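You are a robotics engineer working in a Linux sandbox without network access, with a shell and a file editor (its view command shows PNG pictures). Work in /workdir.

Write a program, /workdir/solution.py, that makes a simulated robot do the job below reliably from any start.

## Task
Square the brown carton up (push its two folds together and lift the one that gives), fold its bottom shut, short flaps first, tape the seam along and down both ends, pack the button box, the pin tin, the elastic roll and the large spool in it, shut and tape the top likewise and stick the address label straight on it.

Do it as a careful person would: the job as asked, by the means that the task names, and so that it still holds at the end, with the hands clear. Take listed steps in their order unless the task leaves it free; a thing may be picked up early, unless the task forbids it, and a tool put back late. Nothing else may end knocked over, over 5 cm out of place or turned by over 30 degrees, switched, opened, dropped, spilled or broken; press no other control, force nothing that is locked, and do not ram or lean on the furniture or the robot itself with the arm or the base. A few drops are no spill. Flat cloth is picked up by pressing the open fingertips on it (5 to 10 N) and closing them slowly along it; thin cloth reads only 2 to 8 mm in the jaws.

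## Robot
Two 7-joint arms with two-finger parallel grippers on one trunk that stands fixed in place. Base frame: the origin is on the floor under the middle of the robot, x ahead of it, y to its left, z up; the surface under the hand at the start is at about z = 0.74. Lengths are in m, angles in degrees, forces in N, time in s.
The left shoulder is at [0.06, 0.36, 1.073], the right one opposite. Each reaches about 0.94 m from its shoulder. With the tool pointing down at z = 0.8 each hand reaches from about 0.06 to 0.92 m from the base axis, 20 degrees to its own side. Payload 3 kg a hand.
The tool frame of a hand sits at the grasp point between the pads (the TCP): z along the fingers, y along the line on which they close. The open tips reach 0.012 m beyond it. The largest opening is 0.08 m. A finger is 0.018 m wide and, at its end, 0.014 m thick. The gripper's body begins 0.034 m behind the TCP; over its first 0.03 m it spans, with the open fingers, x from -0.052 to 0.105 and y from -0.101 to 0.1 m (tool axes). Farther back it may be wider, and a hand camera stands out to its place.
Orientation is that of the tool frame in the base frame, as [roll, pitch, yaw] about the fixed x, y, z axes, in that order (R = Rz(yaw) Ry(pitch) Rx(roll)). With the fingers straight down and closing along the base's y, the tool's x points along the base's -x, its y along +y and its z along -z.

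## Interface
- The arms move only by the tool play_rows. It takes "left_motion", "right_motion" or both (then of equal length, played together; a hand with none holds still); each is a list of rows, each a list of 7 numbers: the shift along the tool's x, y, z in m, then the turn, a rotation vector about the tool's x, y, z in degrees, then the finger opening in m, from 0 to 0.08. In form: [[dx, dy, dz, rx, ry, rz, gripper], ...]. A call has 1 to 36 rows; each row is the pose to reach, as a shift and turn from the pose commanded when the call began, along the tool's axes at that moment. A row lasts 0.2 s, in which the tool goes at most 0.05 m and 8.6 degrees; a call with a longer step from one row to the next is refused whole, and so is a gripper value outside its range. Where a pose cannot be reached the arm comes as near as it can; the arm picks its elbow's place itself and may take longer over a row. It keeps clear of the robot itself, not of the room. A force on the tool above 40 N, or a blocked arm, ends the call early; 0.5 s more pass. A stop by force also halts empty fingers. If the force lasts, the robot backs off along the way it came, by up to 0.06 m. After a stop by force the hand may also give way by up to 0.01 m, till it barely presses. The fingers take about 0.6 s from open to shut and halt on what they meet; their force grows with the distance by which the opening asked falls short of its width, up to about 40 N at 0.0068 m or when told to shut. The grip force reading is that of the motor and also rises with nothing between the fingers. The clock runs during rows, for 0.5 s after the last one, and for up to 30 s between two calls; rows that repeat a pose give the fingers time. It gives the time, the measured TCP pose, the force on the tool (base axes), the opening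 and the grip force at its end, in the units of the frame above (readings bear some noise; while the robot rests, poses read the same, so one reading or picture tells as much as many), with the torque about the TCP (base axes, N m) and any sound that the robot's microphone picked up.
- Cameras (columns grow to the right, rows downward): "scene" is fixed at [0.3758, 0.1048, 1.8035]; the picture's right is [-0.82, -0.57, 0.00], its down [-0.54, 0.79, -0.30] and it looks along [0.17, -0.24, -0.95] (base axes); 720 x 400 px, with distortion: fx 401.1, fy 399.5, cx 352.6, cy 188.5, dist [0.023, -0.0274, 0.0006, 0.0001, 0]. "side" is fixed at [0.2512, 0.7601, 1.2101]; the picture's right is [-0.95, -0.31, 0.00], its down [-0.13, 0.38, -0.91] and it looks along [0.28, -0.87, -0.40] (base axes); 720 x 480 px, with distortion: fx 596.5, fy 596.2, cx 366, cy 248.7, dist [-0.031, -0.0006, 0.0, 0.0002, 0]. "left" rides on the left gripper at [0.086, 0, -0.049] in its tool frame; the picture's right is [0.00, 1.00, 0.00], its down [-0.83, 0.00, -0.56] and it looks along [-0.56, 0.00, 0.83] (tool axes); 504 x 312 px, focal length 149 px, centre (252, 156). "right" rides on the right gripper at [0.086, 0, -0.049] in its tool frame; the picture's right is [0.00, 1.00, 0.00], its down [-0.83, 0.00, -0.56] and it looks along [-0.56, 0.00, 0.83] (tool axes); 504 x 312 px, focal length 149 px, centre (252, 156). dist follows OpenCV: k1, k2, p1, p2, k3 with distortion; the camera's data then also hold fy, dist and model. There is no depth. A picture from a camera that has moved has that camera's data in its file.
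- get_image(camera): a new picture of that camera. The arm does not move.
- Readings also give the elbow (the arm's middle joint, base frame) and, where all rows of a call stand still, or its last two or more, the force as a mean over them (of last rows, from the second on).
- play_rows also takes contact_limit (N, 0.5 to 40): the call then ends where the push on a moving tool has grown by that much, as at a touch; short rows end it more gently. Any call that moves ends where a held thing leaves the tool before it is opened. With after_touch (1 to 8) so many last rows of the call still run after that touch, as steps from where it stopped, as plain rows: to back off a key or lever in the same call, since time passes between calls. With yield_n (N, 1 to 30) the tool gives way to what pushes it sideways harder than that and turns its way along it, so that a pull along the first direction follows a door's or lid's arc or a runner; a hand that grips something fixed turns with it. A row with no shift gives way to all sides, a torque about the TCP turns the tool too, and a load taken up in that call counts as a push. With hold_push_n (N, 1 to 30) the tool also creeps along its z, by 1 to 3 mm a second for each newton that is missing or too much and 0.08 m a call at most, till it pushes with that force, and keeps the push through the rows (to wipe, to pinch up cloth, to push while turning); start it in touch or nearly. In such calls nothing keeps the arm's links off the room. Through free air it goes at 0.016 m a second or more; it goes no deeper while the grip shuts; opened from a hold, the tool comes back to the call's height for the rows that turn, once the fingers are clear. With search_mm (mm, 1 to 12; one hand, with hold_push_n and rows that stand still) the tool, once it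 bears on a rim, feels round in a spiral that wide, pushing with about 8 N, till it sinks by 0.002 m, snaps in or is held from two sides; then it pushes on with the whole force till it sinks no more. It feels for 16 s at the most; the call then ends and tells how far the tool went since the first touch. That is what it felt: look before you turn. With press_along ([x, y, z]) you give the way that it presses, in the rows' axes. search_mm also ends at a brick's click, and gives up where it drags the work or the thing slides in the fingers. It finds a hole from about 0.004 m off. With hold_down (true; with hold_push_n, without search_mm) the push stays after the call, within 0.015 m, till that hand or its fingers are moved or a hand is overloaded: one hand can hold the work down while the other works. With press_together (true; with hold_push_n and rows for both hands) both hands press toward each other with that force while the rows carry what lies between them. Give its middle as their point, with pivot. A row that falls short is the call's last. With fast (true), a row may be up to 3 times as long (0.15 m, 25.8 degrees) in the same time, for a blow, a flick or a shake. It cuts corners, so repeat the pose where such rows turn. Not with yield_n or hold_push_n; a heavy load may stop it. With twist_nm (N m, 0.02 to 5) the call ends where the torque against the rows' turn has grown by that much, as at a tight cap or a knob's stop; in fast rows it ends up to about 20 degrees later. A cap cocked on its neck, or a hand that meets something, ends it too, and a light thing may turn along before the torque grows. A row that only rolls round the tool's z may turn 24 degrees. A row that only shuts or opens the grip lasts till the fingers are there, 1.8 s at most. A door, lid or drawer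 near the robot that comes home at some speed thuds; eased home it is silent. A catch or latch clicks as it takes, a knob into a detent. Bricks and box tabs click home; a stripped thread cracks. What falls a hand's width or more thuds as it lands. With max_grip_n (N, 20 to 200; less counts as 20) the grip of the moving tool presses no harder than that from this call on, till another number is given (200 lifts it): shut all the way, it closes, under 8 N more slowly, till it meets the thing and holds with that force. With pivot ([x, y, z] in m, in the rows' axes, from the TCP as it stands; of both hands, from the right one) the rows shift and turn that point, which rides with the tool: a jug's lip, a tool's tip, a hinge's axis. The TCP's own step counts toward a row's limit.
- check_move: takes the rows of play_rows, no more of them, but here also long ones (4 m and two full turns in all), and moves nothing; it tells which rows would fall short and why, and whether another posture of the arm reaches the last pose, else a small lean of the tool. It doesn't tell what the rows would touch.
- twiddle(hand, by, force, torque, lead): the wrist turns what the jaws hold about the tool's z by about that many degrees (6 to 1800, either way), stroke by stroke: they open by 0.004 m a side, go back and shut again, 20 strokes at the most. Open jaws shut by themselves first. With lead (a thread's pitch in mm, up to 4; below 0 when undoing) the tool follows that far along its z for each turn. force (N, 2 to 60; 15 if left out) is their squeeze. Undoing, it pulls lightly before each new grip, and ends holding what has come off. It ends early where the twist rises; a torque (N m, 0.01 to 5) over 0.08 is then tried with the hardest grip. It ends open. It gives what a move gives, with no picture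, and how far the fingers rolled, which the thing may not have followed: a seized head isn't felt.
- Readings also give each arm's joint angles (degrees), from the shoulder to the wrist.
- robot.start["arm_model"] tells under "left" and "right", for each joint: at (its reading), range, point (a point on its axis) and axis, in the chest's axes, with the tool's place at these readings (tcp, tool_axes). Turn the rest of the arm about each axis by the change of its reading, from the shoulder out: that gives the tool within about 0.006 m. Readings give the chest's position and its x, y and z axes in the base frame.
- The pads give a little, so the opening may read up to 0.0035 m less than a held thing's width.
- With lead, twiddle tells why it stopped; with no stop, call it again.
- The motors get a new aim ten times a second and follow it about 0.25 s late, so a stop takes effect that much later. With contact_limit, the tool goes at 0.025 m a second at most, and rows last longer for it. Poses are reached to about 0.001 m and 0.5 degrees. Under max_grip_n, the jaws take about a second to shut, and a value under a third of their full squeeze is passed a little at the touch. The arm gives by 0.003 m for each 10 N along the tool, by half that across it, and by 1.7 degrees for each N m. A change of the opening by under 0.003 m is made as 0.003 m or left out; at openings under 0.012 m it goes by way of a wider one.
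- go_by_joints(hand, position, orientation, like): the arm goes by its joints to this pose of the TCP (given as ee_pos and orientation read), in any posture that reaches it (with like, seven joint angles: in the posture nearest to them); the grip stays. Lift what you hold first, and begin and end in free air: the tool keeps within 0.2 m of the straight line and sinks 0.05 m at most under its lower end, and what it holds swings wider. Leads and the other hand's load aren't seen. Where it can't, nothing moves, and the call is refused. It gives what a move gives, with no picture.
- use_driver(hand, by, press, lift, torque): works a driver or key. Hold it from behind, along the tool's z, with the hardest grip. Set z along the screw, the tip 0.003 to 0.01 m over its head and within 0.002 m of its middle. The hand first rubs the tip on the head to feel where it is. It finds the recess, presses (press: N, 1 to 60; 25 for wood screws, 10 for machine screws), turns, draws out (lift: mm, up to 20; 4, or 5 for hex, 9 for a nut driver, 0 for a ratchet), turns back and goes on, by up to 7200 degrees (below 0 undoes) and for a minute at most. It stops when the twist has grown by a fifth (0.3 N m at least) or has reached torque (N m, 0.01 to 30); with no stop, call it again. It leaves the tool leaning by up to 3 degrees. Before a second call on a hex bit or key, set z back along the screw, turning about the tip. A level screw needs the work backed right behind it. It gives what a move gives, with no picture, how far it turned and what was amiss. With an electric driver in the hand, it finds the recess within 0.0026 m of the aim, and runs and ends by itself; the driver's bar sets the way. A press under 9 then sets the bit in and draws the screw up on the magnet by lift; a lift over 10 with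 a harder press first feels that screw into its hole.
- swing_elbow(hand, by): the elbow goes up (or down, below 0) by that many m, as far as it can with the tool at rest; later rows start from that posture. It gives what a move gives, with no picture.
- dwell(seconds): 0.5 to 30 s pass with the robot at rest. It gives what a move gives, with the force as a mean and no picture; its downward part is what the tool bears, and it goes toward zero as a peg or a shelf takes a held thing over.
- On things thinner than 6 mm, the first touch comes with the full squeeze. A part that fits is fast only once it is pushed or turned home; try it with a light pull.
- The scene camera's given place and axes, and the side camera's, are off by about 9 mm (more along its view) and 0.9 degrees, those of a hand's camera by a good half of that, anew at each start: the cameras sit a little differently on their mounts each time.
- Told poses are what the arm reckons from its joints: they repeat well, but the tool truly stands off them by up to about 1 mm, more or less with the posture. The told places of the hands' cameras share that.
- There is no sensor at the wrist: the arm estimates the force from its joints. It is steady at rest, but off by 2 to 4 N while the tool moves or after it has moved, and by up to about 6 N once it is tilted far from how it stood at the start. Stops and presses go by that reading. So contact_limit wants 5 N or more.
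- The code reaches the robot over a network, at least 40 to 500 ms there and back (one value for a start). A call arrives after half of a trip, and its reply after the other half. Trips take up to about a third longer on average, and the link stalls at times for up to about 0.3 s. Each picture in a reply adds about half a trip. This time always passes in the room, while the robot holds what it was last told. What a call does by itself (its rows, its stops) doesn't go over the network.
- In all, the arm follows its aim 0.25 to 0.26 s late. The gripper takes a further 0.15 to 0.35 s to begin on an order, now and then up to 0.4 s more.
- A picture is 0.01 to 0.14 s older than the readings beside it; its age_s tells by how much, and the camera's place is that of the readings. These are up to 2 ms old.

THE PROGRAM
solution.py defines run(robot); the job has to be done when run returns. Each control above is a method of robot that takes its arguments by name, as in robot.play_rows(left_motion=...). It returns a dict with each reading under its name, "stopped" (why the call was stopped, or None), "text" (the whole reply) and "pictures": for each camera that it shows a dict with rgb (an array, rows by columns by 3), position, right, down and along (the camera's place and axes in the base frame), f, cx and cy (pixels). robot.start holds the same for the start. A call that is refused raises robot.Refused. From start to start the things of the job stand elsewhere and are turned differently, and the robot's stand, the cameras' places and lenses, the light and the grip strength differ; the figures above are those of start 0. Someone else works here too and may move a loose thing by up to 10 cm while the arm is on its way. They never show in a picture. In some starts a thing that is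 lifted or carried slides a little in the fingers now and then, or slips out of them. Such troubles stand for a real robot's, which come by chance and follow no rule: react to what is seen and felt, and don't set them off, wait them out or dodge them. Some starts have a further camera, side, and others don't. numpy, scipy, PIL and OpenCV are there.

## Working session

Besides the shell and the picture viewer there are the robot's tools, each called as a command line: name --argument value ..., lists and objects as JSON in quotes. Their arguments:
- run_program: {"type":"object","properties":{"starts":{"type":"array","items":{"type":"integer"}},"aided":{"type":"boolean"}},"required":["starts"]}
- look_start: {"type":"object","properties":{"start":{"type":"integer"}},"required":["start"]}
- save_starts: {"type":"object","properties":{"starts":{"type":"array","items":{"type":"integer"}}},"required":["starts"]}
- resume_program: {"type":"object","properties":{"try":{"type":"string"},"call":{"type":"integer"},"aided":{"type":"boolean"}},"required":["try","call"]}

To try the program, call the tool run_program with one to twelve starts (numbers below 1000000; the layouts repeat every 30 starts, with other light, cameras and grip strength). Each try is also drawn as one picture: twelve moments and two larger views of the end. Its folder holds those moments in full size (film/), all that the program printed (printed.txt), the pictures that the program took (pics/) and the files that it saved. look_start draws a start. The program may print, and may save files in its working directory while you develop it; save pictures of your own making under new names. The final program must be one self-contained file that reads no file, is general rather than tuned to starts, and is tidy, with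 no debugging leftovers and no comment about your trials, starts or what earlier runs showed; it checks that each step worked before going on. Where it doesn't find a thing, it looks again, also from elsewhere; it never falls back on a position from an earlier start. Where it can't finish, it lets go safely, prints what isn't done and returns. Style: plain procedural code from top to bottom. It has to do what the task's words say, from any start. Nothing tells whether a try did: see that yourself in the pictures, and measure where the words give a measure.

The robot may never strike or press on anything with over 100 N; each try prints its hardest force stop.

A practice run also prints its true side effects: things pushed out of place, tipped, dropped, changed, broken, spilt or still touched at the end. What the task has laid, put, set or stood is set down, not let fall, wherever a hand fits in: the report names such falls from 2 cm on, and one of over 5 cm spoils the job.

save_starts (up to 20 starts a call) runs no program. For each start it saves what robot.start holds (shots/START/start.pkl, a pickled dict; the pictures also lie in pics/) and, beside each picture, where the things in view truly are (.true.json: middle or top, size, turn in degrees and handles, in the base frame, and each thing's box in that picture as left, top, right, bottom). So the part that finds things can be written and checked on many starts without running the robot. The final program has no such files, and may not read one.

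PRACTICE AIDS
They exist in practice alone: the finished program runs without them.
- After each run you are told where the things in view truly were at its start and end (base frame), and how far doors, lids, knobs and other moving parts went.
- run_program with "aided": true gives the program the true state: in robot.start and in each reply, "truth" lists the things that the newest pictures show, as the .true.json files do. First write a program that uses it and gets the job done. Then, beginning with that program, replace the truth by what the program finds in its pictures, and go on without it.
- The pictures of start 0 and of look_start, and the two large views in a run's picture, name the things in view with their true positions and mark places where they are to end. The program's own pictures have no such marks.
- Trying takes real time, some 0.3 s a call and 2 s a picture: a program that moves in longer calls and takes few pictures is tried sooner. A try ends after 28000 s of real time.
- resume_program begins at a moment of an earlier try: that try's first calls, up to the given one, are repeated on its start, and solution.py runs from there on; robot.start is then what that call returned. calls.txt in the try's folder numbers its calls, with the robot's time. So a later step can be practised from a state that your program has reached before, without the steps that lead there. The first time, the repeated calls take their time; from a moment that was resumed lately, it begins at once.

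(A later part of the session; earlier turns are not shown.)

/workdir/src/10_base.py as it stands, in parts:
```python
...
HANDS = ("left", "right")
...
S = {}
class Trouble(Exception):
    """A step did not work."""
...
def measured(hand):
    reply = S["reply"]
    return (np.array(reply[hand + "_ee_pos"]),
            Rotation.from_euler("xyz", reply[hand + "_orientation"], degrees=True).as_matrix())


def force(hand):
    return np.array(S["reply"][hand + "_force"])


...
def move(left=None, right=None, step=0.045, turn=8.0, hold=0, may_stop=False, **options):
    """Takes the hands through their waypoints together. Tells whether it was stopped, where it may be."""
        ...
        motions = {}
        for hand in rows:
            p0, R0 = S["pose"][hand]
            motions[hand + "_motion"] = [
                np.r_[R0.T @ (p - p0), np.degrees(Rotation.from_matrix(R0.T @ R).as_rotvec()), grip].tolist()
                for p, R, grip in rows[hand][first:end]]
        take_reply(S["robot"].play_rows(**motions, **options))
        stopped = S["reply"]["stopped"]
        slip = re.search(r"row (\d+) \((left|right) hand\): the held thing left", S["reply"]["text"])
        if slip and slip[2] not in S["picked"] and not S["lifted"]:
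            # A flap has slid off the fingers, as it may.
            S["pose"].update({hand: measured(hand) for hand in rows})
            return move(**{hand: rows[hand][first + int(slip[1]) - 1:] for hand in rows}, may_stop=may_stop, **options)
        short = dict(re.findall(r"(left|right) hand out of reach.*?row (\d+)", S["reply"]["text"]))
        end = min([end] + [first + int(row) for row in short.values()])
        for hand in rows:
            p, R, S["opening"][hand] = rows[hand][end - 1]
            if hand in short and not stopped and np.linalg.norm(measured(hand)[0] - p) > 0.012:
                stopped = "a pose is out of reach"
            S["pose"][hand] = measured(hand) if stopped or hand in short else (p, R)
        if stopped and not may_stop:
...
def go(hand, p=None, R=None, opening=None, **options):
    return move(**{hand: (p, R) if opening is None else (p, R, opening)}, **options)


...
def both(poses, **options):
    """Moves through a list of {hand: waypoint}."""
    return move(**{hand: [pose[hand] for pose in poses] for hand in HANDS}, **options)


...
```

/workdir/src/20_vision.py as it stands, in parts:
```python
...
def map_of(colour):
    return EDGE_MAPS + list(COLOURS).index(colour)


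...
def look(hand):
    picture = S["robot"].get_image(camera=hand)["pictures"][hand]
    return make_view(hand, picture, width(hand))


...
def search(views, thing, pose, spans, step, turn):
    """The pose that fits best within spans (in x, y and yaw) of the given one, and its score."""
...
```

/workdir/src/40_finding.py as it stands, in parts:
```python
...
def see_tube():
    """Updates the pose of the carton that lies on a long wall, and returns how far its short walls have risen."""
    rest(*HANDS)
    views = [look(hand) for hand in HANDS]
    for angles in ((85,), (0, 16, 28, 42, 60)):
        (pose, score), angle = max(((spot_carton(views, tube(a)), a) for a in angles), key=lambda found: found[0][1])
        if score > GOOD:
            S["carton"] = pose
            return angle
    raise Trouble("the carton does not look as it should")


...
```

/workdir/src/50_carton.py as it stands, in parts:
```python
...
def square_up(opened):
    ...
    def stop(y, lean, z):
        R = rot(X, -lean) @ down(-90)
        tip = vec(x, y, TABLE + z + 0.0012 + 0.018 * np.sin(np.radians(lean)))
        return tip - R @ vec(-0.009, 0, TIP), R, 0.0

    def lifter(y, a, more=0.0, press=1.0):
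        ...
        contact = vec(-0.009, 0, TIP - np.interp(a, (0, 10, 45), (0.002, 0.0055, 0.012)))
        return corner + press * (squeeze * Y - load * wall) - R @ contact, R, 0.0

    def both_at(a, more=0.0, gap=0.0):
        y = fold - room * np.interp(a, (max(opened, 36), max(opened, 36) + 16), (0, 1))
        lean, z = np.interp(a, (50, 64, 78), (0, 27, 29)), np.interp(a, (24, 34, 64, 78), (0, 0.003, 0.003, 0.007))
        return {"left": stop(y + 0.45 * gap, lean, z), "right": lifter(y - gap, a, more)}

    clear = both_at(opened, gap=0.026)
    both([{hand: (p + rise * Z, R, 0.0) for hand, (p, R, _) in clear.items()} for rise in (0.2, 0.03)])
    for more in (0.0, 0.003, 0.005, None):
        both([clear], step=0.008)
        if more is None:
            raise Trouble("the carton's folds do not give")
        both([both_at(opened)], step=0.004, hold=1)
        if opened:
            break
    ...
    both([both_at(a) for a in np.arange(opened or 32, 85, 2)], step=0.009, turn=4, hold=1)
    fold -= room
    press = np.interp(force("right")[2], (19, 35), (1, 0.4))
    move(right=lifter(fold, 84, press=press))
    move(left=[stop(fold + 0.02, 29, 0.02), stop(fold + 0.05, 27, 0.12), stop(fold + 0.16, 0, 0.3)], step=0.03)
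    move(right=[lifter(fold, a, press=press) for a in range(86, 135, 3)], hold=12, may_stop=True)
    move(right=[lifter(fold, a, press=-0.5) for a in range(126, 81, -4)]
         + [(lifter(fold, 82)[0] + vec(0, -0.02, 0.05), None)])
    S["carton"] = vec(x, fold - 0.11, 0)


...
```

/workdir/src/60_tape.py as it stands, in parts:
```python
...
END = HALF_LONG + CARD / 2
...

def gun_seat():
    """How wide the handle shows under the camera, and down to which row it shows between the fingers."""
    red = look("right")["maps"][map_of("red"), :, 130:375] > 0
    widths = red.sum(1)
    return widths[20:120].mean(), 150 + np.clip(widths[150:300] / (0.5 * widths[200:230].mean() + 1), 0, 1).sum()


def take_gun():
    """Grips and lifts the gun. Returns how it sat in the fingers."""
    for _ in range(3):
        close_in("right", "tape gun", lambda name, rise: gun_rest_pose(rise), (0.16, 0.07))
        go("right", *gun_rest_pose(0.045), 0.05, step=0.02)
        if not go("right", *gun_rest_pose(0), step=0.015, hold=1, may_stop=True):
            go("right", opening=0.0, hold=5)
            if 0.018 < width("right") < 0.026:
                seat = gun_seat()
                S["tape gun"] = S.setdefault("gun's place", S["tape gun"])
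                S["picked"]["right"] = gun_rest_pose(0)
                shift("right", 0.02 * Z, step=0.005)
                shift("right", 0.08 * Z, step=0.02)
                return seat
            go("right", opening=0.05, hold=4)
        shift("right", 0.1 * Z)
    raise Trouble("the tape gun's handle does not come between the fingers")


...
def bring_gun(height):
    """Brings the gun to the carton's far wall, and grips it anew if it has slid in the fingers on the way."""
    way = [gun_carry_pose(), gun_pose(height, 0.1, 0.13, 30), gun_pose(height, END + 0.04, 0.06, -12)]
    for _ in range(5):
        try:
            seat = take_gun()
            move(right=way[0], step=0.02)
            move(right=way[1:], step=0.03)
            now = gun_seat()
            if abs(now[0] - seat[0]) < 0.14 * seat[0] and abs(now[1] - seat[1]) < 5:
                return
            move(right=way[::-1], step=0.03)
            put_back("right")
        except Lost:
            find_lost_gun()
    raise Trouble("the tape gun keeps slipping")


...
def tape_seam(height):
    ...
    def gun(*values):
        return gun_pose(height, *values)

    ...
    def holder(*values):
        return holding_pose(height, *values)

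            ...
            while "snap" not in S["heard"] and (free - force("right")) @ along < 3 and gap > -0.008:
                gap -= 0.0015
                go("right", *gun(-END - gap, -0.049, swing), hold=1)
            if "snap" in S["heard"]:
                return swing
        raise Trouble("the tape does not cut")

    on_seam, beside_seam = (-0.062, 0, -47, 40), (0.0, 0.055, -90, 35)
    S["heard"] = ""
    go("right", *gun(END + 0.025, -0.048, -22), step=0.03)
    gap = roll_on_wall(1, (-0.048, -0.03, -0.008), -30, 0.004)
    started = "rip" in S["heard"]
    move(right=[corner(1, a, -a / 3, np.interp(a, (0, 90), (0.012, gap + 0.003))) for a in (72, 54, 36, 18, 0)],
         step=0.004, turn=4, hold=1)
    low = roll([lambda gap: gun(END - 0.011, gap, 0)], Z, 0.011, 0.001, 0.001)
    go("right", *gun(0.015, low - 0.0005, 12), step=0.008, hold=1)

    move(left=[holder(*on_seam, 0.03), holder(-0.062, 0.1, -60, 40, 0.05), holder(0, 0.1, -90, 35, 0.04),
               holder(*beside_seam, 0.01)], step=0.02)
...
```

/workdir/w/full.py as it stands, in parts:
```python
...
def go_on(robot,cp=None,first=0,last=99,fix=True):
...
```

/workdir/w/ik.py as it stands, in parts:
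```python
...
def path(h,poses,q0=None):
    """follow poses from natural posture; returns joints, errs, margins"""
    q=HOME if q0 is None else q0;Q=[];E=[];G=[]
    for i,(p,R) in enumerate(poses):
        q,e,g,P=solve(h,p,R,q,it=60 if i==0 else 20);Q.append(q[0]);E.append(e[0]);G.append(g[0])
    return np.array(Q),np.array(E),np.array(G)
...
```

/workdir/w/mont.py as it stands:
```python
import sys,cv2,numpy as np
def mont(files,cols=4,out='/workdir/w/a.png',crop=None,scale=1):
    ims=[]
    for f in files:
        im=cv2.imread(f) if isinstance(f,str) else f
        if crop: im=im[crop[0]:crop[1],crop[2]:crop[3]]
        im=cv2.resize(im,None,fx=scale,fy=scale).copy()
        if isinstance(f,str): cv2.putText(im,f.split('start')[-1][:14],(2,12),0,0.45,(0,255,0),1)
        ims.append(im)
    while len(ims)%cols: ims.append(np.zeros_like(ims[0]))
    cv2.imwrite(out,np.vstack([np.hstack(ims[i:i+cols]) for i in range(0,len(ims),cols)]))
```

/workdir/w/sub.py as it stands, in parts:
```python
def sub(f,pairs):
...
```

```bash
cd /workdir; cat > w/e1.py <<'E'
import sys;sys.path.insert(0,'/workdir/w')
from sub import sub
sub('60_tape.py',[(('def gun_seat():','def take_gun():'),'''def gun_seat():
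    """How wide the handle shows under the camera, and in which row it ends between the fingers."""
    view = look("right")
    red = view["maps"][map_of("red"), :, 130:375] > 0
    middle = 130 + int(np.median(np.r_[np.nonzero(red[170:215])[1], 122]))
    tone = np.log(cv2.GaussianBlur(view["rgb"], (0, 0), 0.8) + 10)
    steps = abs(tone[237:302] - tone[235:300]).max(2)
    only_narrow = np.median(steps[:, middle - 110:middle + 110], 1) < 0.08
    return red[20:120].sum(1).mean(), np.argmax(np.median(steps[:, middle - 12:middle + 13], 1) * only_narrow)


def take_gun():'''),
('abs(now[1] - seat[1]) < 5:','-8 < now[1] - seat[1] < 2:'),
('''    S["heard"] = ""
    go("right", *gun(END + 0.025''','''    S["heard"] = ""
    go("left", *holder(*on_seam, -0.01), step=0.005, hold=1)
    go("right", *gun(END + 0.025''')])
sub('10_base.py',[('''        slip = re.search(''','''        if "is now the measured one" in S["reply"]["text"]:
            S["pose"] = {hand: measured(hand) for hand in HANDS}
        slip = re.search('''),
('''            S["pose"].update({hand: measured(hand) for hand in rows})
''','')])
E
cat w/sub.py; python w/e1.py; sed -n 24,36p src/60_tape.py; for s in 43 58; do grep -E "square_up|FIT carton" runs/088_start$s/log.txt | sed -E 's/ j\[[^]]*\]//g; s/ e[0-9.]+//g; s/ w0.[0-9]//g' | cut -c1-210 | head -14; echo; done
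```

```text
def sub(f,pairs):
    s=open('/workdir/src/'+f).read()
    for a,b in pairs:
        if isinstance(a,tuple):
            i=s.index(a[0]);j=s.index(a[1],i) if a[1] else len(s);s=s[:i]+b+s[j:]
        else:
            assert s.count(a)==1,(f,a,s.count(a));s=s.replace(a,b)
    open('/workdir/src/'+f,'w').write(s)
    """How wide the handle shows under the camera, and in which row it ends between the fingers."""
    view = look("right")
    red = view["maps"][map_of("red"), :, 130:375] > 0
    middle = 130 + int(np.median(np.r_[np.nonzero(red[170:215])[1], 122]))
    tone = np.log(cv2.GaussianBlur(view["rgb"], (0, 0), 0.8) + 10)
    steps = abs(tone[237:302] - tone[235:300]).max(2)
    only_narrow = np.median(steps[:, middle - 110:middle + 110], 1) < 0.08
    return red[20:120].sum(1).mean(), np.argmax(np.median(steps[:, middle - 12:middle + 13], 1) * only_narrow)


def take_gun():def take_gun():
    """Grips and lifts the gun. Returns how it sat in the fingers."""
    for _ in range(3):
#33 t=60 square_up:949 L[0.453 0.041 0.784] F[ 1 0 -2] R[ 0.452 -0.342 0.784] F[0 1 0]  Wl=2 Wb=178 Wr=2
#34 t=62 square_up:951 L[0.454 0.042 0.754] F[-1 0 -2] R[ 0.452 -0.343 0.754] F[0 0 1]  Wl=2 Wb=178 Wr=2
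#35 t=64 square_up:954 L[0.454 0.035 0.754] F[-1 14 4] R[ 0.451 -0.321 0.754] F[ 0 -14 2]  Wr=2 Wb=178 Wl=2
#36 t=69 square_up:957 L[0.454 0.034 0.754] F[ 1 10 -1] R[ 0.452 -0.307 0.816] F[ 1 -9 1]  Wl=28 Wb=152 Wr=28
#37 t=77 square_up:961 L[ 0.454 -0.038 0.762] F[-1 10 -6] R[ 0.453 -0.279 0.892] F[ -6 -10 26]  Wl=86 Wb=94 Wr=86
#38 t=78 square_up:964 R[ 0.453 -0.279 0.892] F[-6 -9 22]  Wl=86 Wb=94 Wr=86
#39 t=81 square_up:965 L[0.452 0.114 1.053] F[-1 1 -1]  Wb=145 Wl=35 Wr=35
#40 t=88 square_up:966 R[ 0.452 -0.168 0.849] F[-1 2 0]  Wb=145 Wl=35 Wr=35
#41 t=92 square_up:967 R[ 0.452 -0.3 0.933] F[-2 3 -1]  Wb=145 Wl=35 Wr=35
   FIT carton spot_carton [ 0.454 -0.151  0.306] s=0.29 err=-95.2,-13.6,9.3° Wl=35 Wb=145 Wr=35
   FIT carton find [ 0.453 -0.107  0.077] s=0.28 err=-95.3,29.7,9.1° Wl=35 Wb=145 Wr=35
   FIT carton spot_carton [ 0.454 -0.175  0.227] s=0.25 err=-95.1,-37.7,9.2° Wl=35 Wb=145 Wr=35
   FIT carton find [ 0.454 -0.175  0.227] s=0.25 err=-95.1,-37.7,9.2° Wl=35 Wb=145 Wr=35
   FIT carton spot_carton [ 0.454 -0.168 -0.074] s=0.35 err=-95.3,-30.7,8.9° Wl=35 Wb=145 Wr=35

#33 t=54 square_up:949 L[0.403 0.01 0.783] F[0 1 0] R[ 0.403 -0.373 0.784] F[-1 -1 1]  C[0.404,-0.11,0.742] -90/0 Wb=178 Wl=2
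#34 t=56 square_up:951 L[0.403 0.011 0.753] F[0 2 0] R[ 0.404 -0.374 0.754] F[0 0 1]  C[0.404,-0.11,0.742] -90/0 Wb=178 Wl=2
#35 t=58 square_up:954 L[0.403 0.004 0.753] F[ 0 15 5] R[ 0.403 -0.353 0.754] F[ -2 -18 3]  C[0.405,-0.105,0.742] -91/0 Wb=178 Wl=2
#36 t=63 square_up:957 L[0.402 0.003 0.753] F[ 1 12 -2] R[ 0.404 -0.338 0.817] F[ 0 -9 2]  C[0.402,-0.107,0.743] -90/0 Wb=151 Wl=29
#37 t=71 square_up:961 L[ 0.403 -0.088 0.76 ] F[-2 14 -4] R[ 0.404 -0.329 0.892] F[ -3 -13 27]  C[0.403,-0.203,0.749] -90/4 Wb=94 Wl=86
#38 t=72 square_up:964 R[ 0.404 -0.329 0.892] F[ -3 -11 25]  C[0.403,-0.203,0.749] -90/4 Wb=94 Wl=86
#39 t=73 square_up:965 L[ 0.402 -0.086 0.763] F[-3 5 0] !! stopped in row 2 (right hand): the force on the tool passed its limit at 40 N (the readings are from after the stop); the commanded pose is now the mea
```

```bash
cd /workdir; sed -i 's/def take_gun():def take_gun():/def take_gun():/' src/60_tape.py; cat > w/sq.py <<'E'
import re,glob,sys
for d in sorted(sum([glob.glob(f'/workdir/runs/{a}_start*') for a in sys.argv[1:]],[])):
    try: L=[l for l in open(d+'/log.txt') if ' square_up:' in l]
    except: continue
    idx=[i for i,l in enumerate(L) if re.search(r'square_up:\d+ R\[',l) and ' L[' in L[i-1] and ' R[' in L[i-1]]
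    for i in idx:
        F=lambda l:'/'.join(' '.join(x.split()).replace(' ',',') for x in re.findall(r'F\[([^]]*)\]',l))
        W=lambda l:(re.findall(r'W[lr]=(\d+)',l) or ['?'])[0]
        C=lambda l:(re.findall(r'C\[[^,]*,([^,]*),[^]]*\] \S+/(\d+)',l) or [('','')])[0]
        print(d[14:].replace('_start','.'),' | '.join(f"{F(l)} W{W(l)} {C(l)[0]} t{C(l)[1]}{'!' if '!!' in l else ''}" for l in L[i-1:i+4]))
E
python w/sq.py 08[3-8] | cut -c1-200
```

```text
086.32 0,9,-5/1,-8,22 W84 -0.202 t4 | 1,-8,22 W84 -0.202 t4 | 0,0,1 W81 -0.201 t0 | 2,2,6 W133 -0.202 t0 | 1,1,2 W82 -0.203 t0
086.33 -2,12,-6/1,-12,22 W87 -0.138 t4 | 0,-11,20 W87 -0.138 t4 | -2,1,-2 W83 -0.137 t0 | 1,-1,0 W134 -0.137 t0 | 0,-1,-4 W84 -0.134 t0
086.34 2,9,-3/-2,-10,23 W85 -0.302 t4 | -1,-10,20 W85 -0.302 t4 | 3,-1,-2 W81 -0.299 t0 | 2,0,4 W135 -0.303 t0 | 1,0,0 W84 -0.302 t0
086.35 -2,10,-4/-2,-9,21 W85 -0.31 t4 | -2,-9,22 W85 -0.311 t4 | -2,1,0 W82 -0.31 t0 | -1,2,5 W134 -0.309 t0 | 0,1,3 W84 -0.307 t0
086.36 2,14,-5/0,-10,28 W85 -0.303 t4 | 0,-9,23 W85 -0.303 t4 | 2,0,0 W81 -0.302 t0 | 2,1,5 W134 -0.304 t0 | 0,-1,2 W84 -0.303 t0
086.37 -1,8,-3/-3,-10,21 W85 -0.354 t4 | -2,-11,21 W85 -0.354 t4 | 0,2,0 W82 -0.354 t0 | 0,0,2 W135 -0.355 t0 | 0,-1,-1 W84 -0.354 t0
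086.39 0,7,-5/-1,-8,22 W85 -0.304 t4 | 0,-7,20 W85 -0.304 t4 | -1,-1,0 W82 -0.303 t0 | 0,3,5 W134 -0.303 t0 | -2,1,2 W84 -0.301 t0
086.41 -1,10,-4/-3,-9,23 W85  t | -2,-9,21 W85  t | -1,0,-1 W82  t | 0,1,3 W135  t | 1,1,-2 W84  t
088.32 -1,10,-5/0,-8,26 W84 -0.203 t3 | 0,-7,24 W84 -0.203 t3 | -1,-1,0 W80 -0.199 t0 | 2,1,8 W135 -0.206 t0 | 2,2,1 W83 -0.206 t0
088.33 -1,12,-7/-3,-12,23 W86 -0.136 t4 | -3,-12,23 W86 -0.136 t4 | -1,1,-2 W82 -0.136 t0 | 0,-2,1 W135 -0.139 t0 | 0,-2,-3 W83 -0.139 t0
088.36 2,11,-3/2,-9,30 W85 -0.303 t4 | 1,-8,23 W84 -0.303 t4 | 0,1,2 W81 -0.303 t0 | 2,-2,6 W135 -0.307 t0 | 3,1,3 W83 -0.307 t0
088.37 -1,9,-3/-3,-9,17 W85 -0.353 t3 | -3,-9,17 W85 -0.353 t3 | -1,1,-1 W83 -0.353 t0 | 1,0,2 W135 -0.355 t0 | -1,-1,-2 W84 -0.354 t0
088.39 0,8,-5/-4,-10,25 W84 -0.303 t4 | -3,-9,21 W84 -0.304 t4 | 1,-1,-1 W81 -0.303 t0 | -3,-1,6 W135 -0.307 t0 | -1,1,1 W83 -0.306 t0
088.43 -1,10,-6/-6,-10,26 W86  t | -6,-9,22 W86  t | -1,1,-1 W35  t | -1,2,0 W35  t | -2,3,-1 W35  t
088.43 -1,2,0/-2,2,0 W32  t | -1,1,0 W32  t | 0,0,-2 W32  t | -2,1,2 W32  t | -1,3,-1 W32  t
088.43 0,0,-2/-1,1,0 W33  t | -1,1,0 W33  t | -2,0,-2 W33  t | -1,1,1 W33  t | -1,2,-1 W33  t
088.46 2,12,-5/-4,-14,29 W85 -0.167 t4 | -3,-12,23 W85 -0.167 t4 | 0,0,-1 W82 -0.167 t0 | 1,-2,5 W135 -0.17 t0 | -1,-1,-1 W83 -0.17 t0
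088.58 -2,14,-4/-3,-13,27 W86 -0.203 t4 | -3,-11,25 W86 -0.203 t4 | -3,5,0 W80 -0.201 t0!
```

```bash
cd /workdir; ls runs/088_start43/*.png runs/088_start43/film | xargs -n1 basename | tr '\n' ' ' | cut -c1-900; grep -E "square_up|FIT carton|drag_flat" runs/088_start43/log.txt | sed -E 's/ j\[[^]]*\]//g; s/ e[0-9.]+//g; s/ w0.[0-9]//g' | cut -c1-130 | sed -n '16,42p'; grep SURVEY runs/088_start43/log.txt | cut -c1-500
```

```text
film.png p002_l_look_from.png p003_r_look_from.png p005_l_look_from.png p006_r_look_from.png p008_l_look_from.png p009_r_look_from.png p011_l_look_from.png p012_r_look_from.png p014_l_look_from.png p015_r_look_from.png p020_l_still_there.png p022_l_still_there.png p031_l_see_carton.png p032_r_see_carton.png p045_l_see_tube.png p046_r_see_tube.png p058_l_see_tube.png p059_r_see_tube.png p071_l_see_tube.png p072_r_see_tube.png p073_l_trouble.png p074_r_trouble.png film: 00_0s.png 01_19s.png 02_34s.png 03_47s.png 04_60s.png 05_77s.png 06_94s.png 07_111s.png 08_131s.png 09_151s.png 10_171s.png 11_189s.png 
   FIT carton find [ 0.453 -0.107  0.077] s=0.28 err=-95.3,29.7,9.1° Wl=35 Wb=145 Wr=35
   FIT carton spot_carton [ 0.454 -0.175  0.227] s=0.25 err=-95.1,-37.7,9.2° Wl=35 Wb=145 Wr=35
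   FIT carton find [ 0.454 -0.175  0.227] s=0.25 err=-95.1,-37.7,9.2° Wl=35 Wb=145 Wr=35
   FIT carton spot_carton [ 0.454 -0.168 -0.074] s=0.35 err=-95.3,-30.7,8.9° Wl=35 Wb=145 Wr=35
   FIT carton find [ 0.454 -0.168 -0.074] s=0.35 err=-95.3,-30.8,8.9° Wl=35 Wb=145 Wr=35
   FIT carton spot_carton [ 0.454 -0.168 -0.037] s=0.38 err=-95.2,-30.7,9.0° Wl=35 Wb=145 Wr=35
   FIT carton find [ 0.454 -0.167 -0.044] s=0.38 err=-95.2,-30.4,9.0° Wl=35 Wb=145 Wr=35
   FIT carton spot_carton [ 0.453 -0.157  0.017] s=0.42 err=-95.4,-20.0,9.0° Wl=35 Wb=145 Wr=35
   FIT carton find [ 0.453 -0.157  0.022] s=0.42 err=-95.4,-19.9,9.0° Wl=35 Wb=145 Wr=35
   FIT carton spot_carton [ 0.454 -0.139  0.201] s=0.32 err=-95.2,-2.4,9.2° Wl=35 Wb=145 Wr=35
   FIT carton find [ 0.454 -0.139  0.201] s=0.32 err=-95.2,-2.4,9.2° Wl=35 Wb=145 Wr=35
#47 t=111 square_up:949 L[0.455 0.017 0.786] F[-1 0 -2] R[ 0.453 -0.341 0.87 ] F[-1 1 0]  Wl=35 Wb=145 Wr=35
#48 t=112 square_up:951 L[0.454 0.016 0.757] F[-1 1 -1] R[ 0.453 -0.342 0.84 ] F[0 1 1]  Wl=35 Wb=145 Wr=35
#49 t=115 square_up:954 L[0.454 0.005 0.757] F[-1 1 -1] R[ 0.453 -0.316 0.84 ] F[-1 0 1]  Wl=33 Wb=147 Wr=33
#50 t=120 square_up:961 L[ 0.455 -0.042 0.764] F[-1 2 0] R[ 0.452 -0.278 0.884] F[-2 2 0]  Wb=148 Wl=32 Wr=32
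#51 t=121 square_up:964 R[ 0.453 -0.278 0.884] F[-1 1 0]  Wb=148 Wl=32 Wr=32
#52 t=124 square_up:965 L[0.454 0.114 1.054] F[ 0 0 -2]  Wb=148 Wl=32 Wr=32
#53 t=131 square_up:966 R[ 0.453 -0.17 0.848] F[-2 1 2]  Wl=32 Wb=148 Wr=32
#54 t=134 square_up:967 R[ 0.454 -0.302 0.933] F[-1 3 -1]  Wb=148 Wl=32 Wr=32
   FIT carton spot_carton [ 0.455 -0.164  0.527] s=0.28 err=-93.9,-25.1,9.5° Wb=148 Wl=32 Wr=32
   FIT carton find [ 0.456 -0.237  0.719] s=0.27 err=-92.9,-97.7,9.7° Wb=148 Wl=32 Wr=32
   FIT carton spot_carton [ 0.456 -0.158 -0.75 ] s=0.23 err=-92.2,-19.0,8.3° Wb=148 Wl=32 Wr=32
   FIT carton find [ 0.456 -0.232  1.241] s=0.28 err=-92.7,-92.5,10.2° Wb=148 Wl=32 Wr=32
   FIT carton spot_carton [ 0.455 -0.18   0.151] s=0.29 err=-93.5,-40.7,9.2° Wb=148 Wl=32 Wr=32
   FIT carton find [ 0.455 -0.223  0.967] s=0.34 err=-93.0,-83.6,10.0° Wb=148 Wl=32 Wr=32
   FIT carton spot_carton [ 0.455 -0.201  0.775] s=0.32 err=-93.4,-61.9,9.8° Wb=148 Wl=32 Wr=32
   FIT carton find [ 0.456 -0.222  1.143] s=0.39 err=-92.9,-82.7,10.1° Wb=148 Wl=32 Wr=32
   SURVEY edge 0.340  flat carton -1.6,-1.1,-0.1° | tape gun 0.3,-0.7,2.7° | label -0.5,0.5,0.3° | board -1.1,-0.1,-0.0° | button box -0.9,0.3,0.0° | pin tin -0.9,-0.1,0.2° | elastic roll -1.0,0.6,0.2° | large spool -0.8,0.4,0.3° {'flat spot': array([ 0.445 , -0.1471,  0.    ]), 'spot': array([ 0.46  , -0.1321,  0.    ]), 'tape spot': array([ 0.5552, -0.2   ,  0.    ])}
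```

```bash
cd /workdir; python -c "
import sys,glob,cv2;sys.path.insert(0,'w');from mont import mont
d='runs/088_start43/'
a=[cv2.resize(cv2.imread(d+'film/'+f),(504,312)) for f in ('05_77s.png','06_94s.png')]
mont(a[:1]+[d+'p045_l_see_tube.png',d+'p046_r_see_tube.png']+a[1:]+[d+'p058_l_see_tube.png',d+'p059_r_see_tube.png'],3)"; sed -n 1,138p src/30_things.py | grep -n -A32 "^def tube"
```

```text
108:def tube(angle):
109-    """The opened carton lying on a long wall, its open ends ahead and behind, its short walls raised by angle."""
110-    length, breadth = WALL / 2 + FLAP, HALF_LONG + CARD / 2
111-    up = rot(X, -angle) @ -Y * (2 * HALF_SHORT + CARD)
112-    low = rectangle(length, breadth, 0) - up * Y / 2
113-    high = low + up
114-    faces = [high, low[[0, 3, 3, 0]] + np.outer((0, 0, 1, 1), up), low[[1, 2, 2, 1]] + np.outer((0, 0, 1, 1), up)]
115-    parts = [edges(*low, closed=True), edges(*high, closed=True)] + [edges(a, b) for a, b in zip(low, high)]
116-    parts += [patch(np.vstack([on_face(face) for face in faces]), "card", 100),
117-              patch(rim(length + 0.01, breadth + 0.01, 0, 7) - up * Y / 2, "card", -60)]
118-    return np.vstack(parts), faces
119-
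120-
121-THINGS = {"flat carton": (slab(WALL / 2 + FLAP, 0.17, 0.008, "card", 0.008), []),
122-          "tape gun": tape_gun(),
123-          "label": label_on_feeder(),
124-          "board": board(),
125-          "button box": block(0.035, 0.024, BOARD, BOARD + 0.024, "blue"),
126-          "pin tin": block(0.03, 0.022, BOARD, BOARD + 0.02, "yellow"),
127-          "elastic roll": reel(0.027, BOARD + 0.024),
128-          "large spool": reel(0.02, BOARD + 0.056),
129-          "fallen spool": lying_reel(0.02, 0.056)}
130-
131-
132-def find(views, thing, pose, spans):
133-    """Searches widely by colour alone, then fits the edges. Returns the pose and its score."""
134-    model, faces = thing
135-    size = abs(model[:, :2]).max()
136-    step = 0.004 + size / 20
137-    pose, _ = search(views, (model[model[:, 6] >= 0], faces), pose, spans, step, np.degrees(step / size))
138-    return fit(views, thing, pose, 3 * step, min(spans[2], np.degrees(2 * step / size)))
```

View /workdir/w/a.png

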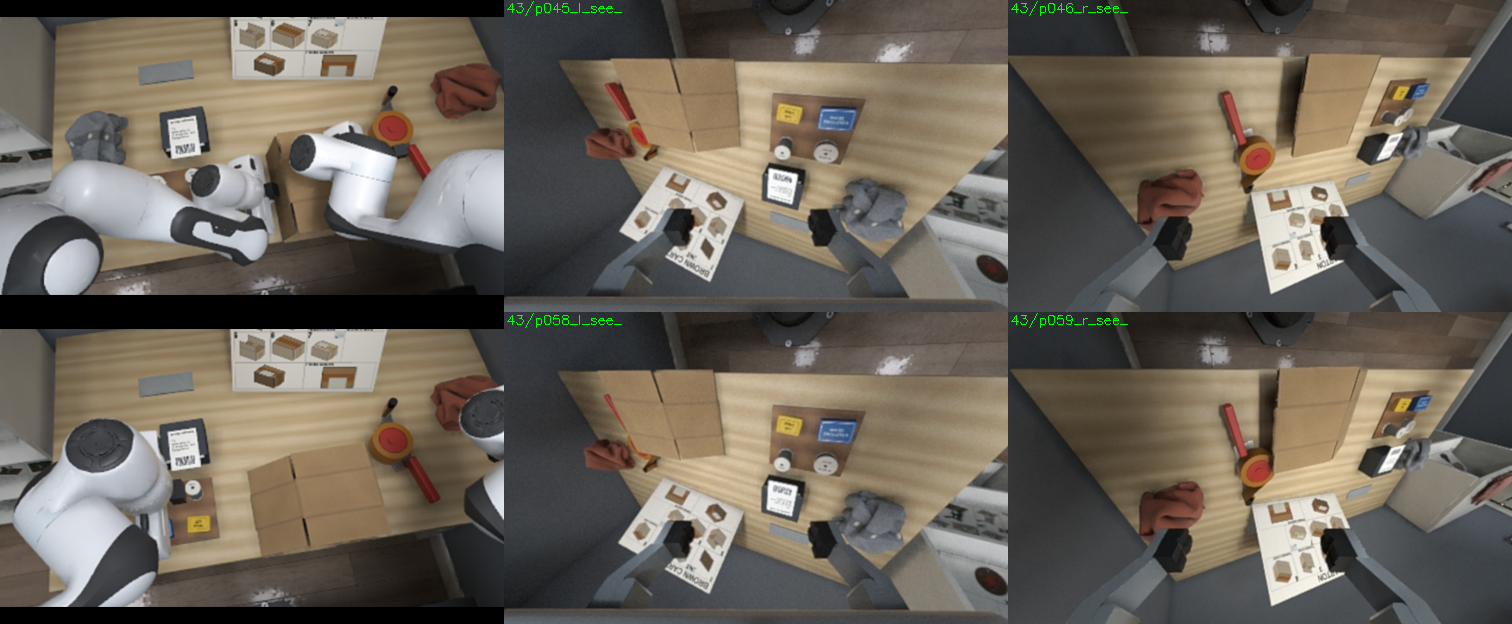

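```bash
cd /workdir; cat > w/e1.py <<'E'
import sys;sys.path.insert(0,'/workdir/w')
from sub import sub
sub('50_carton.py',[(('    clear = both_at(opened, gap=0.026)','    S["carton"] = vec(x, fold - 0.11, 0)'),'''    first = max(opened - 8, 0)
    clear = both_at(first, gap=0.026)
    both([{hand: (p + rise * Z, R, 0.0) for hand, (p, R, _) in clear.items()} for rise in (0.2, 0.03)])
    for more in (0.0, 0.003, 0.005, None):
        both([clear], step=0.008)
        if more is None:
            raise Trouble("the carton's folds do not give")
        both([both_at(first)], step=0.004, hold=1)
        if opened:
            break
        if not both([both_at(a, more) for a in np.arange(1, 31, 1.5)], hold=2, may_stop=True):
            if force("left")[1] - force("right")[1] < 32:
                break
            both([both_at(a) for a in (25, 20, 15, 10, 5, 0)])
    both([both_at(a) for a in np.arange(first or 32, 79, 2)], step=0.009, turn=4, hold=1, may_stop=True)
    fold -= room
    press = np.interp(force("right")[2], (17, 33), (1, 0.4))
    both([{"left": stop(fold + np.interp(a, (80, 96), (0, 0.018)), 29, 0.007), "right": lifter(fold, a, press=press)}
          for a in range(80, 97, 2)], step=0.009, turn=4, hold=1, may_stop=True)
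    for waypoint in (stop(fold + 0.04, 29, 0.02), stop(fold + 0.07, 27, 0.12), stop(fold + 0.16, 0, 0.3)):
        move(left=waypoint, step=0.03, may_stop=True)
    move(right=[lifter(fold, a, press=press) for a in range(98, 135, 3)], hold=12, may_stop=True)
    move(right=[lifter(fold, a, press=-0.5) for a in range(126, 81, -4)]
         + [(lifter(fold, 82)[0] + vec(0, -0.02, 0.05), None)])
''')])
sub('40_finding.py',[('(0, 16, 28, 42, 60)','(0, 16, 26, 35, 45, 60)')])
E
python w/e1.py; cat > solution.py <<'E'
import sys;sys.path.insert(0,'/workdir/w');import full
def run(robot): full.go_on(robot,fix=False,last=1)
E
```

```text
(no output)
```

run_program --starts '[43,58]' --aided true

```text
start 43: the program ran to its end; ended at 111 s after 48 calls; force stops 0; side effects: none; picture: runs/089_start43/film.png
truly, at the start (base frame, m): brown carton middle [0.558, -0.079, 0.742], turned -99.0 degrees; button box middle [0.446, 0.252, 0.76], turned -87.0 degrees; brown carton inside top [0.514, -0.072, 0.813], turned -99.0 degrees; pin tin middle [0.446, 0.148, 0.758], turned -95.0 degrees; elastic roll middle [0.534, 0.252, 0.76], turned -90.0 degrees; large spool middle [0.534, 0.148, 0.776], turned -90.0 degrees; address label middle [0.642, 0.158, 0.815], turned -90.0 degrees; notions board middle [0.49, 0.2, 0.744], turned -90.0 degrees; brown carton back top flap middle [0.621, -0.231, 0.751], turned to 0.0 degrees (shut 90.0, open 0.0); brown carton back wall middle [0.535, -0.217, 0.751], turned to 178.0 degrees (shut 90.0, open 0.0); grey cardigan middle [0.695, 0.409, 0.768], its own corners (two of the hem, then the upper outer ends) [[0.703, 0.483, 0.743], [0.765, 0.33, 0.743], [0.694, 0.355, 0.745], [0.638, 0.411, 0.742]],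 the middle of its top edge [0.752, 0.437, 0.742], 16% lying open; brown carton right top flap middle [0.612, -0.26, 0.744], turned to -0.0 degrees (shut 90.0, open 0.0); brown carton front top flap middle [0.643, -0.093, 0.742], turned to 0.0 degrees (shut 90.0, open 0.0); brown carton left top flap middle [0.644, -0.063, 0.748], turned to 0.0 degrees (shut 90.0, open 0.0); brown carton right wall middle [0.53, -0.247, 0.744], turned to 2.0 degrees (shut 90.0, open 0.0); label feeder middle [0.668, 0.158, 0.777], turned -90.0 degrees
truly, at the end (base frame, m): brown carton middle [0.451, -0.156, 0.742], turned -90.0 degrees; button box middle [0.446, 0.252, 0.76], turned -87.0 degrees; brown carton inside top [0.406, -0.156, 0.813], turned -90.0 degrees; pin tin middle [0.446, 0.148, 0.758], turned -95.0 degrees; elastic roll middle [0.534, 0.252, 0.76], turned -90.0 degrees; large spool middle [0.534, 0.148, 0.776], turned -90.0 degrees; address label middle [0.642, 0.158, 0.815], turned -90.0 degrees; notions board middle [0.49, 0.2, 0.744], turned -90.0 degrees; brown carton left wall middle [0.451, -0.061, 0.814], turned to 84.1 degrees (shut 90.0, open 0.0); brown carton left bottom flap middle [0.368, -0.062, 0.814], turned to 0.0 degrees (shut 90.0, open 0.0); brown carton right wall middle [0.451, -0.265, 0.813], turned to 84.1 degrees (shut 90.0, open 0.0); red tape gun middle [0.55, -0.418, 0.769], turned 12.0 degrees; brown carton right bottom flap middle [0.368, -0.265, 0.813], turned to -0.0 degrees (shut 90.0, open 0.0); brown carton left top flap middle [0.533, -0.061, 0.814], turned to 0.0 degrees (shut 90.0, open 0.0); brown carton right top flap middle [0.533, -0.265, 0.813], turned to -0.0 degrees (shut 90.0, open 0.0); brown carton back wall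 middle [0.451, -0.17, 0.885], turned to 95.9 degrees (shut 90.0, open 0.0)
truly, parts that move: brown carton back top flap turns from 90 (shut) to 0 (open) degrees: 0 at the start, 0 to 0 on the way, 0 at the end; brown carton back wall turns from 90 (shut) to 0 (open) degrees: 178 at the start, 45.2 to 178 on the way, 95.9 at the end; brown carton right top flap turns from 90 (shut) to 0 (open) degrees: -0 at the start, -0 to -0 on the way, -0 at the end; brown carton front top flap turns from 90 (shut) to 0 (open) degrees: 0 at the start, 0 to 0.1 on the way, 0.1 at the end; brown carton left top flap turns from 90 (shut) to 0 (open) degrees: 0 at the start, 0 to 0 on the way, 0 at the end; brown carton right wall turns from 90 (shut) to 0 (open) degrees: 2 at the start, 2 to 134.8 on the way, 84.1 at the end; brown carton right bottom flap turns from 90 (shut) to 0 (open) degrees: -0 at the start, -0 to -0 on the way, -0 at the end; brown carton back bottom flap turns from 90 (shut) to 0 (open) degrees: 0 at the start, 0 to 0 on the way, 0 at the end
cps {1: 15, 2: 48} t=110

start 58: the program ran to its end; ended at 105 s after 51 calls; force stops 1, the hardest at 41 N; side effects: none; picture: runs/089_start58/film.png
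truly, at the start (base frame, m): brown carton middle [0.474, -0.131, 0.742], turned -70.0 degrees; button box middle [0.396, 0.202, 0.76], turned -87.0 degrees; brown carton inside top [0.432, -0.146, 0.813], turned -70.0 degrees; pin tin middle [0.396, 0.098, 0.758], turned -95.0 degrees; elastic roll middle [0.484, 0.202, 0.76], turned -90.0 degrees; large spool middle [0.484, 0.098, 0.776], turned -90.0 degrees; address label middle [0.609, 0.158, 0.815], turned -123.0 degrees; brown carton back wall middle [0.522, -0.263, 0.751], turned to 178.0 degrees (shut 90.0, open 0.0); brown carton back bottom flap middle [0.441, -0.292, 0.751], turned to 0.0 degrees (shut 90.0, open 0.0); brown carton back top flap middle [0.603, -0.233, 0.751], turned to 0.0 degrees (shut 90.0, open 0.0); brown carton left wall middle [0.464, -0.103, 0.748], turned to 2.0 degrees (shut 90.0, open 0.0); brown carton front bottom flap middle [0.393, -0.161, 0.742], turned to 0.0 degrees (shut 90.0, open 0.0); brown carton left bottom flap middle [0.386, -0.131, 0.748], turned to 0.0 degrees (shut 90.0, open 0.0); brown carton front top flap middle [0.555, -0.102, 0.742], turned to 0.0 degrees (shut 90.0, open 0.0); brown carton left top flap middle [0.541, -0.075, 0.748], turned to 0.0 degrees (shut 90.0, open 0.0); label feeder middle [0.63, 0.144, 0.777], turned -123.0 degrees
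truly, at the end (base frame, m): brown carton middle [0.397, -0.206, 0.742], turned -92.0 degrees; button box middle [0.396, 0.202, 0.76], turned -87.0 degrees; brown carton inside top [0.353, -0.204, 0.813], turned -92.0 degrees; pin tin middle [0.396, 0.098, 0.758], turned -95.0 degrees; elastic roll middle [0.484, 0.202, 0.76], turned -90.0 degrees; large spool middle [0.484, 0.098, 0.776], turned -90.0 degrees; address label middle [0.609, 0.158, 0.815], turned -123.0 degrees; notions board middle [0.44, 0.15, 0.744], turned -90.0 degrees; red tape gun middle [0.499, -0.436, 0.769], turned -5.0 degrees; brown carton left wall middle [0.4, -0.111, 0.814], turned to 84.0 degrees (shut 90.0, open 0.0); brown carton right wall middle [0.394, -0.315, 0.813], turned to 84.0 degrees (shut 90.0, open 0.0); brown carton left top flap middle [0.482, -0.114, 0.814], turned to 0.0 degrees (shut 90.0, open 0.0); brown carton right top flap middle [0.476, -0.317, 0.813], turned to -0.0 degrees (shut 90.0, open 0.0); brown carton left bottom flap middle [0.318, -0.109, 0.814], turned to 0.0 degrees (shut 90.0, open 0.0); label feeder middle [0.63, 0.144, 0.777], turned -123.0 degrees; brown carton right bottom flap middle [0.311, -0.312, 0.813], turned to -0.0 degrees (shut 90.0, open 0.0)
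truly, parts that move: brown carton back wall turns from 90 (shut) to 0 (open) degrees: 178 at the start, 45.1 to 178 on the way, 96 at the end; brown carton back bottom flap turns from 90 (shut) to 0 (open) degrees: 0 at the start, 0 to 0 on the way, 0 at the end; brown carton back top flap turns from 90 (shut) to 0 (open) degrees: 0 at the start, 0 to 0 on the way, 0 at the end; brown carton left wall turns from 90 (shut) to 0 (open) degrees: 2 at the start, 2 to 134.9 on the way, 84 at the end; brown carton front bottom flap turns from 90 (shut) to 0 (open) degrees: 0 at the start, 0 to 0.3 on the way, 0.3 at the end; brown carton left bottom flap turns from 90 (shut) to 0 (open) degrees: 0 at the start, 0 to 0 on the way, 0 at the end; brown carton front top flap turns from 90 (shut) to 0 (open) degrees: 0 at the start, 0 to 0.1 on the way, 0.1 at the end; brown carton left top flap turns from 90 (shut) to 0 (open) degrees: 0 at the start, 0 to 0 on the way, 0 at the end
cps {1: 15, 2: 51} t=104
```

```bash
cd /workdir; for s in 43 58; do grep -E "square_up" runs/089_start$s/log.txt | sed -E 's/ j\[[^]]*\]//g; s/ e[0-9.]+//g; s/ w0.[0-9]//g' | cut -c1-210 | tail -8; echo; done
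```

```text
#36 t=74 square_up:959 L[0.452 0.032 0.753] F[-1 10 -4] R[ 0.452 -0.309 0.817] F[ 0 -8 1]  Wl=28 Wb=152 Wr=28
#37 t=81 square_up:963 L[ 0.453 -0.04 0.761] F[ 1 6 -5] R[ 0.453 -0.292 0.89 ] F[-3 -6 23]  Wl=80 Wb=100 Wr=80
#38 t=84 square_up:966 L[ 0.453 -0.022 0.763] F[-1 5 -1] R[ 0.453 -0.25 0.893] F[-2 -2 23]  Wl=94 Wb=86 Wr=94
#39 t=85 square_up:969 L[ 0.452 -0.003 0.777] F[ 2 0 -1]  Wl=94 Wb=86 Wr=94
#40 t=86 square_up:969 L[0.452 0.027 0.876] F[ 0 -2 -2]  Wr=95 Wb=85 Wl=95
#41 t=89 square_up:969 L[0.452 0.112 1.053] F[-1 0 -1]  Wr=95 Wb=85 Wl=95
#42 t=95 square_up:970 R[ 0.452 -0.168 0.851] F[-1 2 4]  Wr=135 Wb=45 Wl=135
#43 t=99 square_up:971 R[ 0.451 -0.302 0.934] F[-2 3 -1]  Wr=84 Wb=96 Wl=84

#39 t=71 square_up:959 L[0.399 0.003 0.754] F[ 0 11 -2] R[ 0.399 -0.339 0.816] F[ 0 -9 0]  C[0.402,-0.107,0.742] -92/0 Wb=151 Wl=29
#40 t=78 square_up:963 L[ 0.399 -0.089 0.761] F[-1 8 -6] R[ 0.4 -0.342 0.89 ] F[-1 -8 24]  C[0.401,-0.203,0.748] -92/4 Wb=100 Wl=80
#41 t=81 square_up:966 L[ 0.399 -0.072 0.762] F[-2 8 -2] R[ 0.402 -0.301 0.893] F[ 7 -6 24]  C[0.4,-0.203,0.742] -92/0 Wb=86 Wl=94
#42 t=82 square_up:969 L[ 0.399 -0.053 0.776] F[-2 1 -2]  C[0.4,-0.203,0.742] -92/0 Wb=85 Wl=95
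#43 t=83 square_up:969 L[ 0.398 -0.022 0.875] F[-3 1 -2]  C[0.4,-0.203,0.742] -92/0 Wb=85 Wl=95
#44 t=85 square_up:969 L[0.398 0.063 1.053] F[-1 0 -2]  C[0.4,-0.203,0.742] -92/0 Wb=85 Wl=95
#45 t=91 square_up:970 R[ 0.399 -0.219 0.85 ] F[1 1 2]  C[0.397,-0.206,0.742] -92/0 Wb=45 Wl=135
#46 t=94 square_up:971 R[ 0.398 -0.354 0.934] F[ 0 3 -2]  C[0.397,-0.206,0.742] -92/0 Wb=96 Wl=84
```

```bash
cd /workdir; grep -E "^#(2[0-9]|3[0-9]) " runs/089_start58/log.txt | sed -E 's/ j\[[^]]*\]//g; s/ e[0-9.]+//g; s/ w0.[0-9]//g' | cut -c1-200 | grep -E "square|drag"; grep "#36 " runs/089_start58/log.txt | grep -o "C\[.*"
```

```text
#23 t=37 drag_flat:914 R[ 0.497 -0.196 0.775] F[ 0 -1 -1] w80.0  C[0.474,-0.131,0.742] -70/0 Wb=178 Wl=2
#24 t=39 drag_flat:915 R[ 0.498 -0.196 0.765] F[-1 0 0] w80.0 !! stopped in row 6 (right hand): the force on the tool changed by as much as was asked; the commanded pose now lies on the row's line, as
#25 t=40 drag_flat:917 R[ 0.497 -0.195 0.764] F[-4 -1 10] w80.0  C[0.474,-0.13,0.742] -70/0 Wb=178 Wl=2
#26 t=44 drag_flat:918 R[ 0.398 -0.176 0.764] F[3 0 6] w80.0  C[0.403,-0.109,0.742] -92/0 Wb=178 Wl=2
#27 t=45 drag_flat:920 R[ 0.397 -0.177 0.791] F[0 0 0] w80.0  C[0.403,-0.109,0.742] -93/0 Wb=178 Wl=2
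#33 t=56 square_up:951 L[0.4 0.01 0.784] F[ 0 2 -1] R[ 0.398 -0.372 0.785] F[-1 0 0]  C[0.403,-0.109,0.742] -93/0 Wb=178 Wl=2
#34 t=57 square_up:953 L[0.4 0.01 0.754] F[-1 0 1] R[ 0.399 -0.372 0.755] F[-2 -1 0]  C[0.403,-0.109,0.742] -93/0 Wb=178 Wl=2
#35 t=60 square_up:956 L[0.4 0.005 0.754] F[ 0 18 5] R[ 0.398 -0.352 0.755] F[ -1 -21 1]  C[0.403,-0.104,0.742] -93/0 Wb=178 Wl=2
#36 t=62 square_up:959 L[0.4 0.011 0.753] F[0 1 0] R[ 0.398 -0.342 0.777] F[0 0 0] w9.0 !! stopped in row 9 (right hand): the force on the tool passed its limit at 41 N (the readings are from after th
#37 t=64 square_up:953 L[0.4 0.012 0.754] F[1 1 0] R[ 0.399 -0.375 0.754] F[0 0 0]  C[0.402,-0.099,0.742] -92/0 Wb=178 Wl=2
#38 t=66 square_up:956 L[0.399 0.004 0.753] F[ 0 15 4] R[ 0.398 -0.354 0.754] F[ -1 -16 0]  C[0.402,-0.105,0.742] -92/0 Wb=178 Wl=2
#39 t=71 square_up:959 L[0.399 0.003 0.754] F[ 0 11 -2] R[ 0.399 -0.339 0.816] F[ 0 -9 0]  C[0.402,-0.107,0.742] -92/0 Wb=151 Wl=29
C[0.402,-0.098,0.742] -93/0 Wb=178 Wl=2
```

```bash
cd /workdir; cat > solution.py <<'E'
import sys;sys.path.insert(0,'/workdir/w');import full
def run(robot): full.go_on(robot,fix=False)
E
cp -r src old/src_090
```

```text
(no output)
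```

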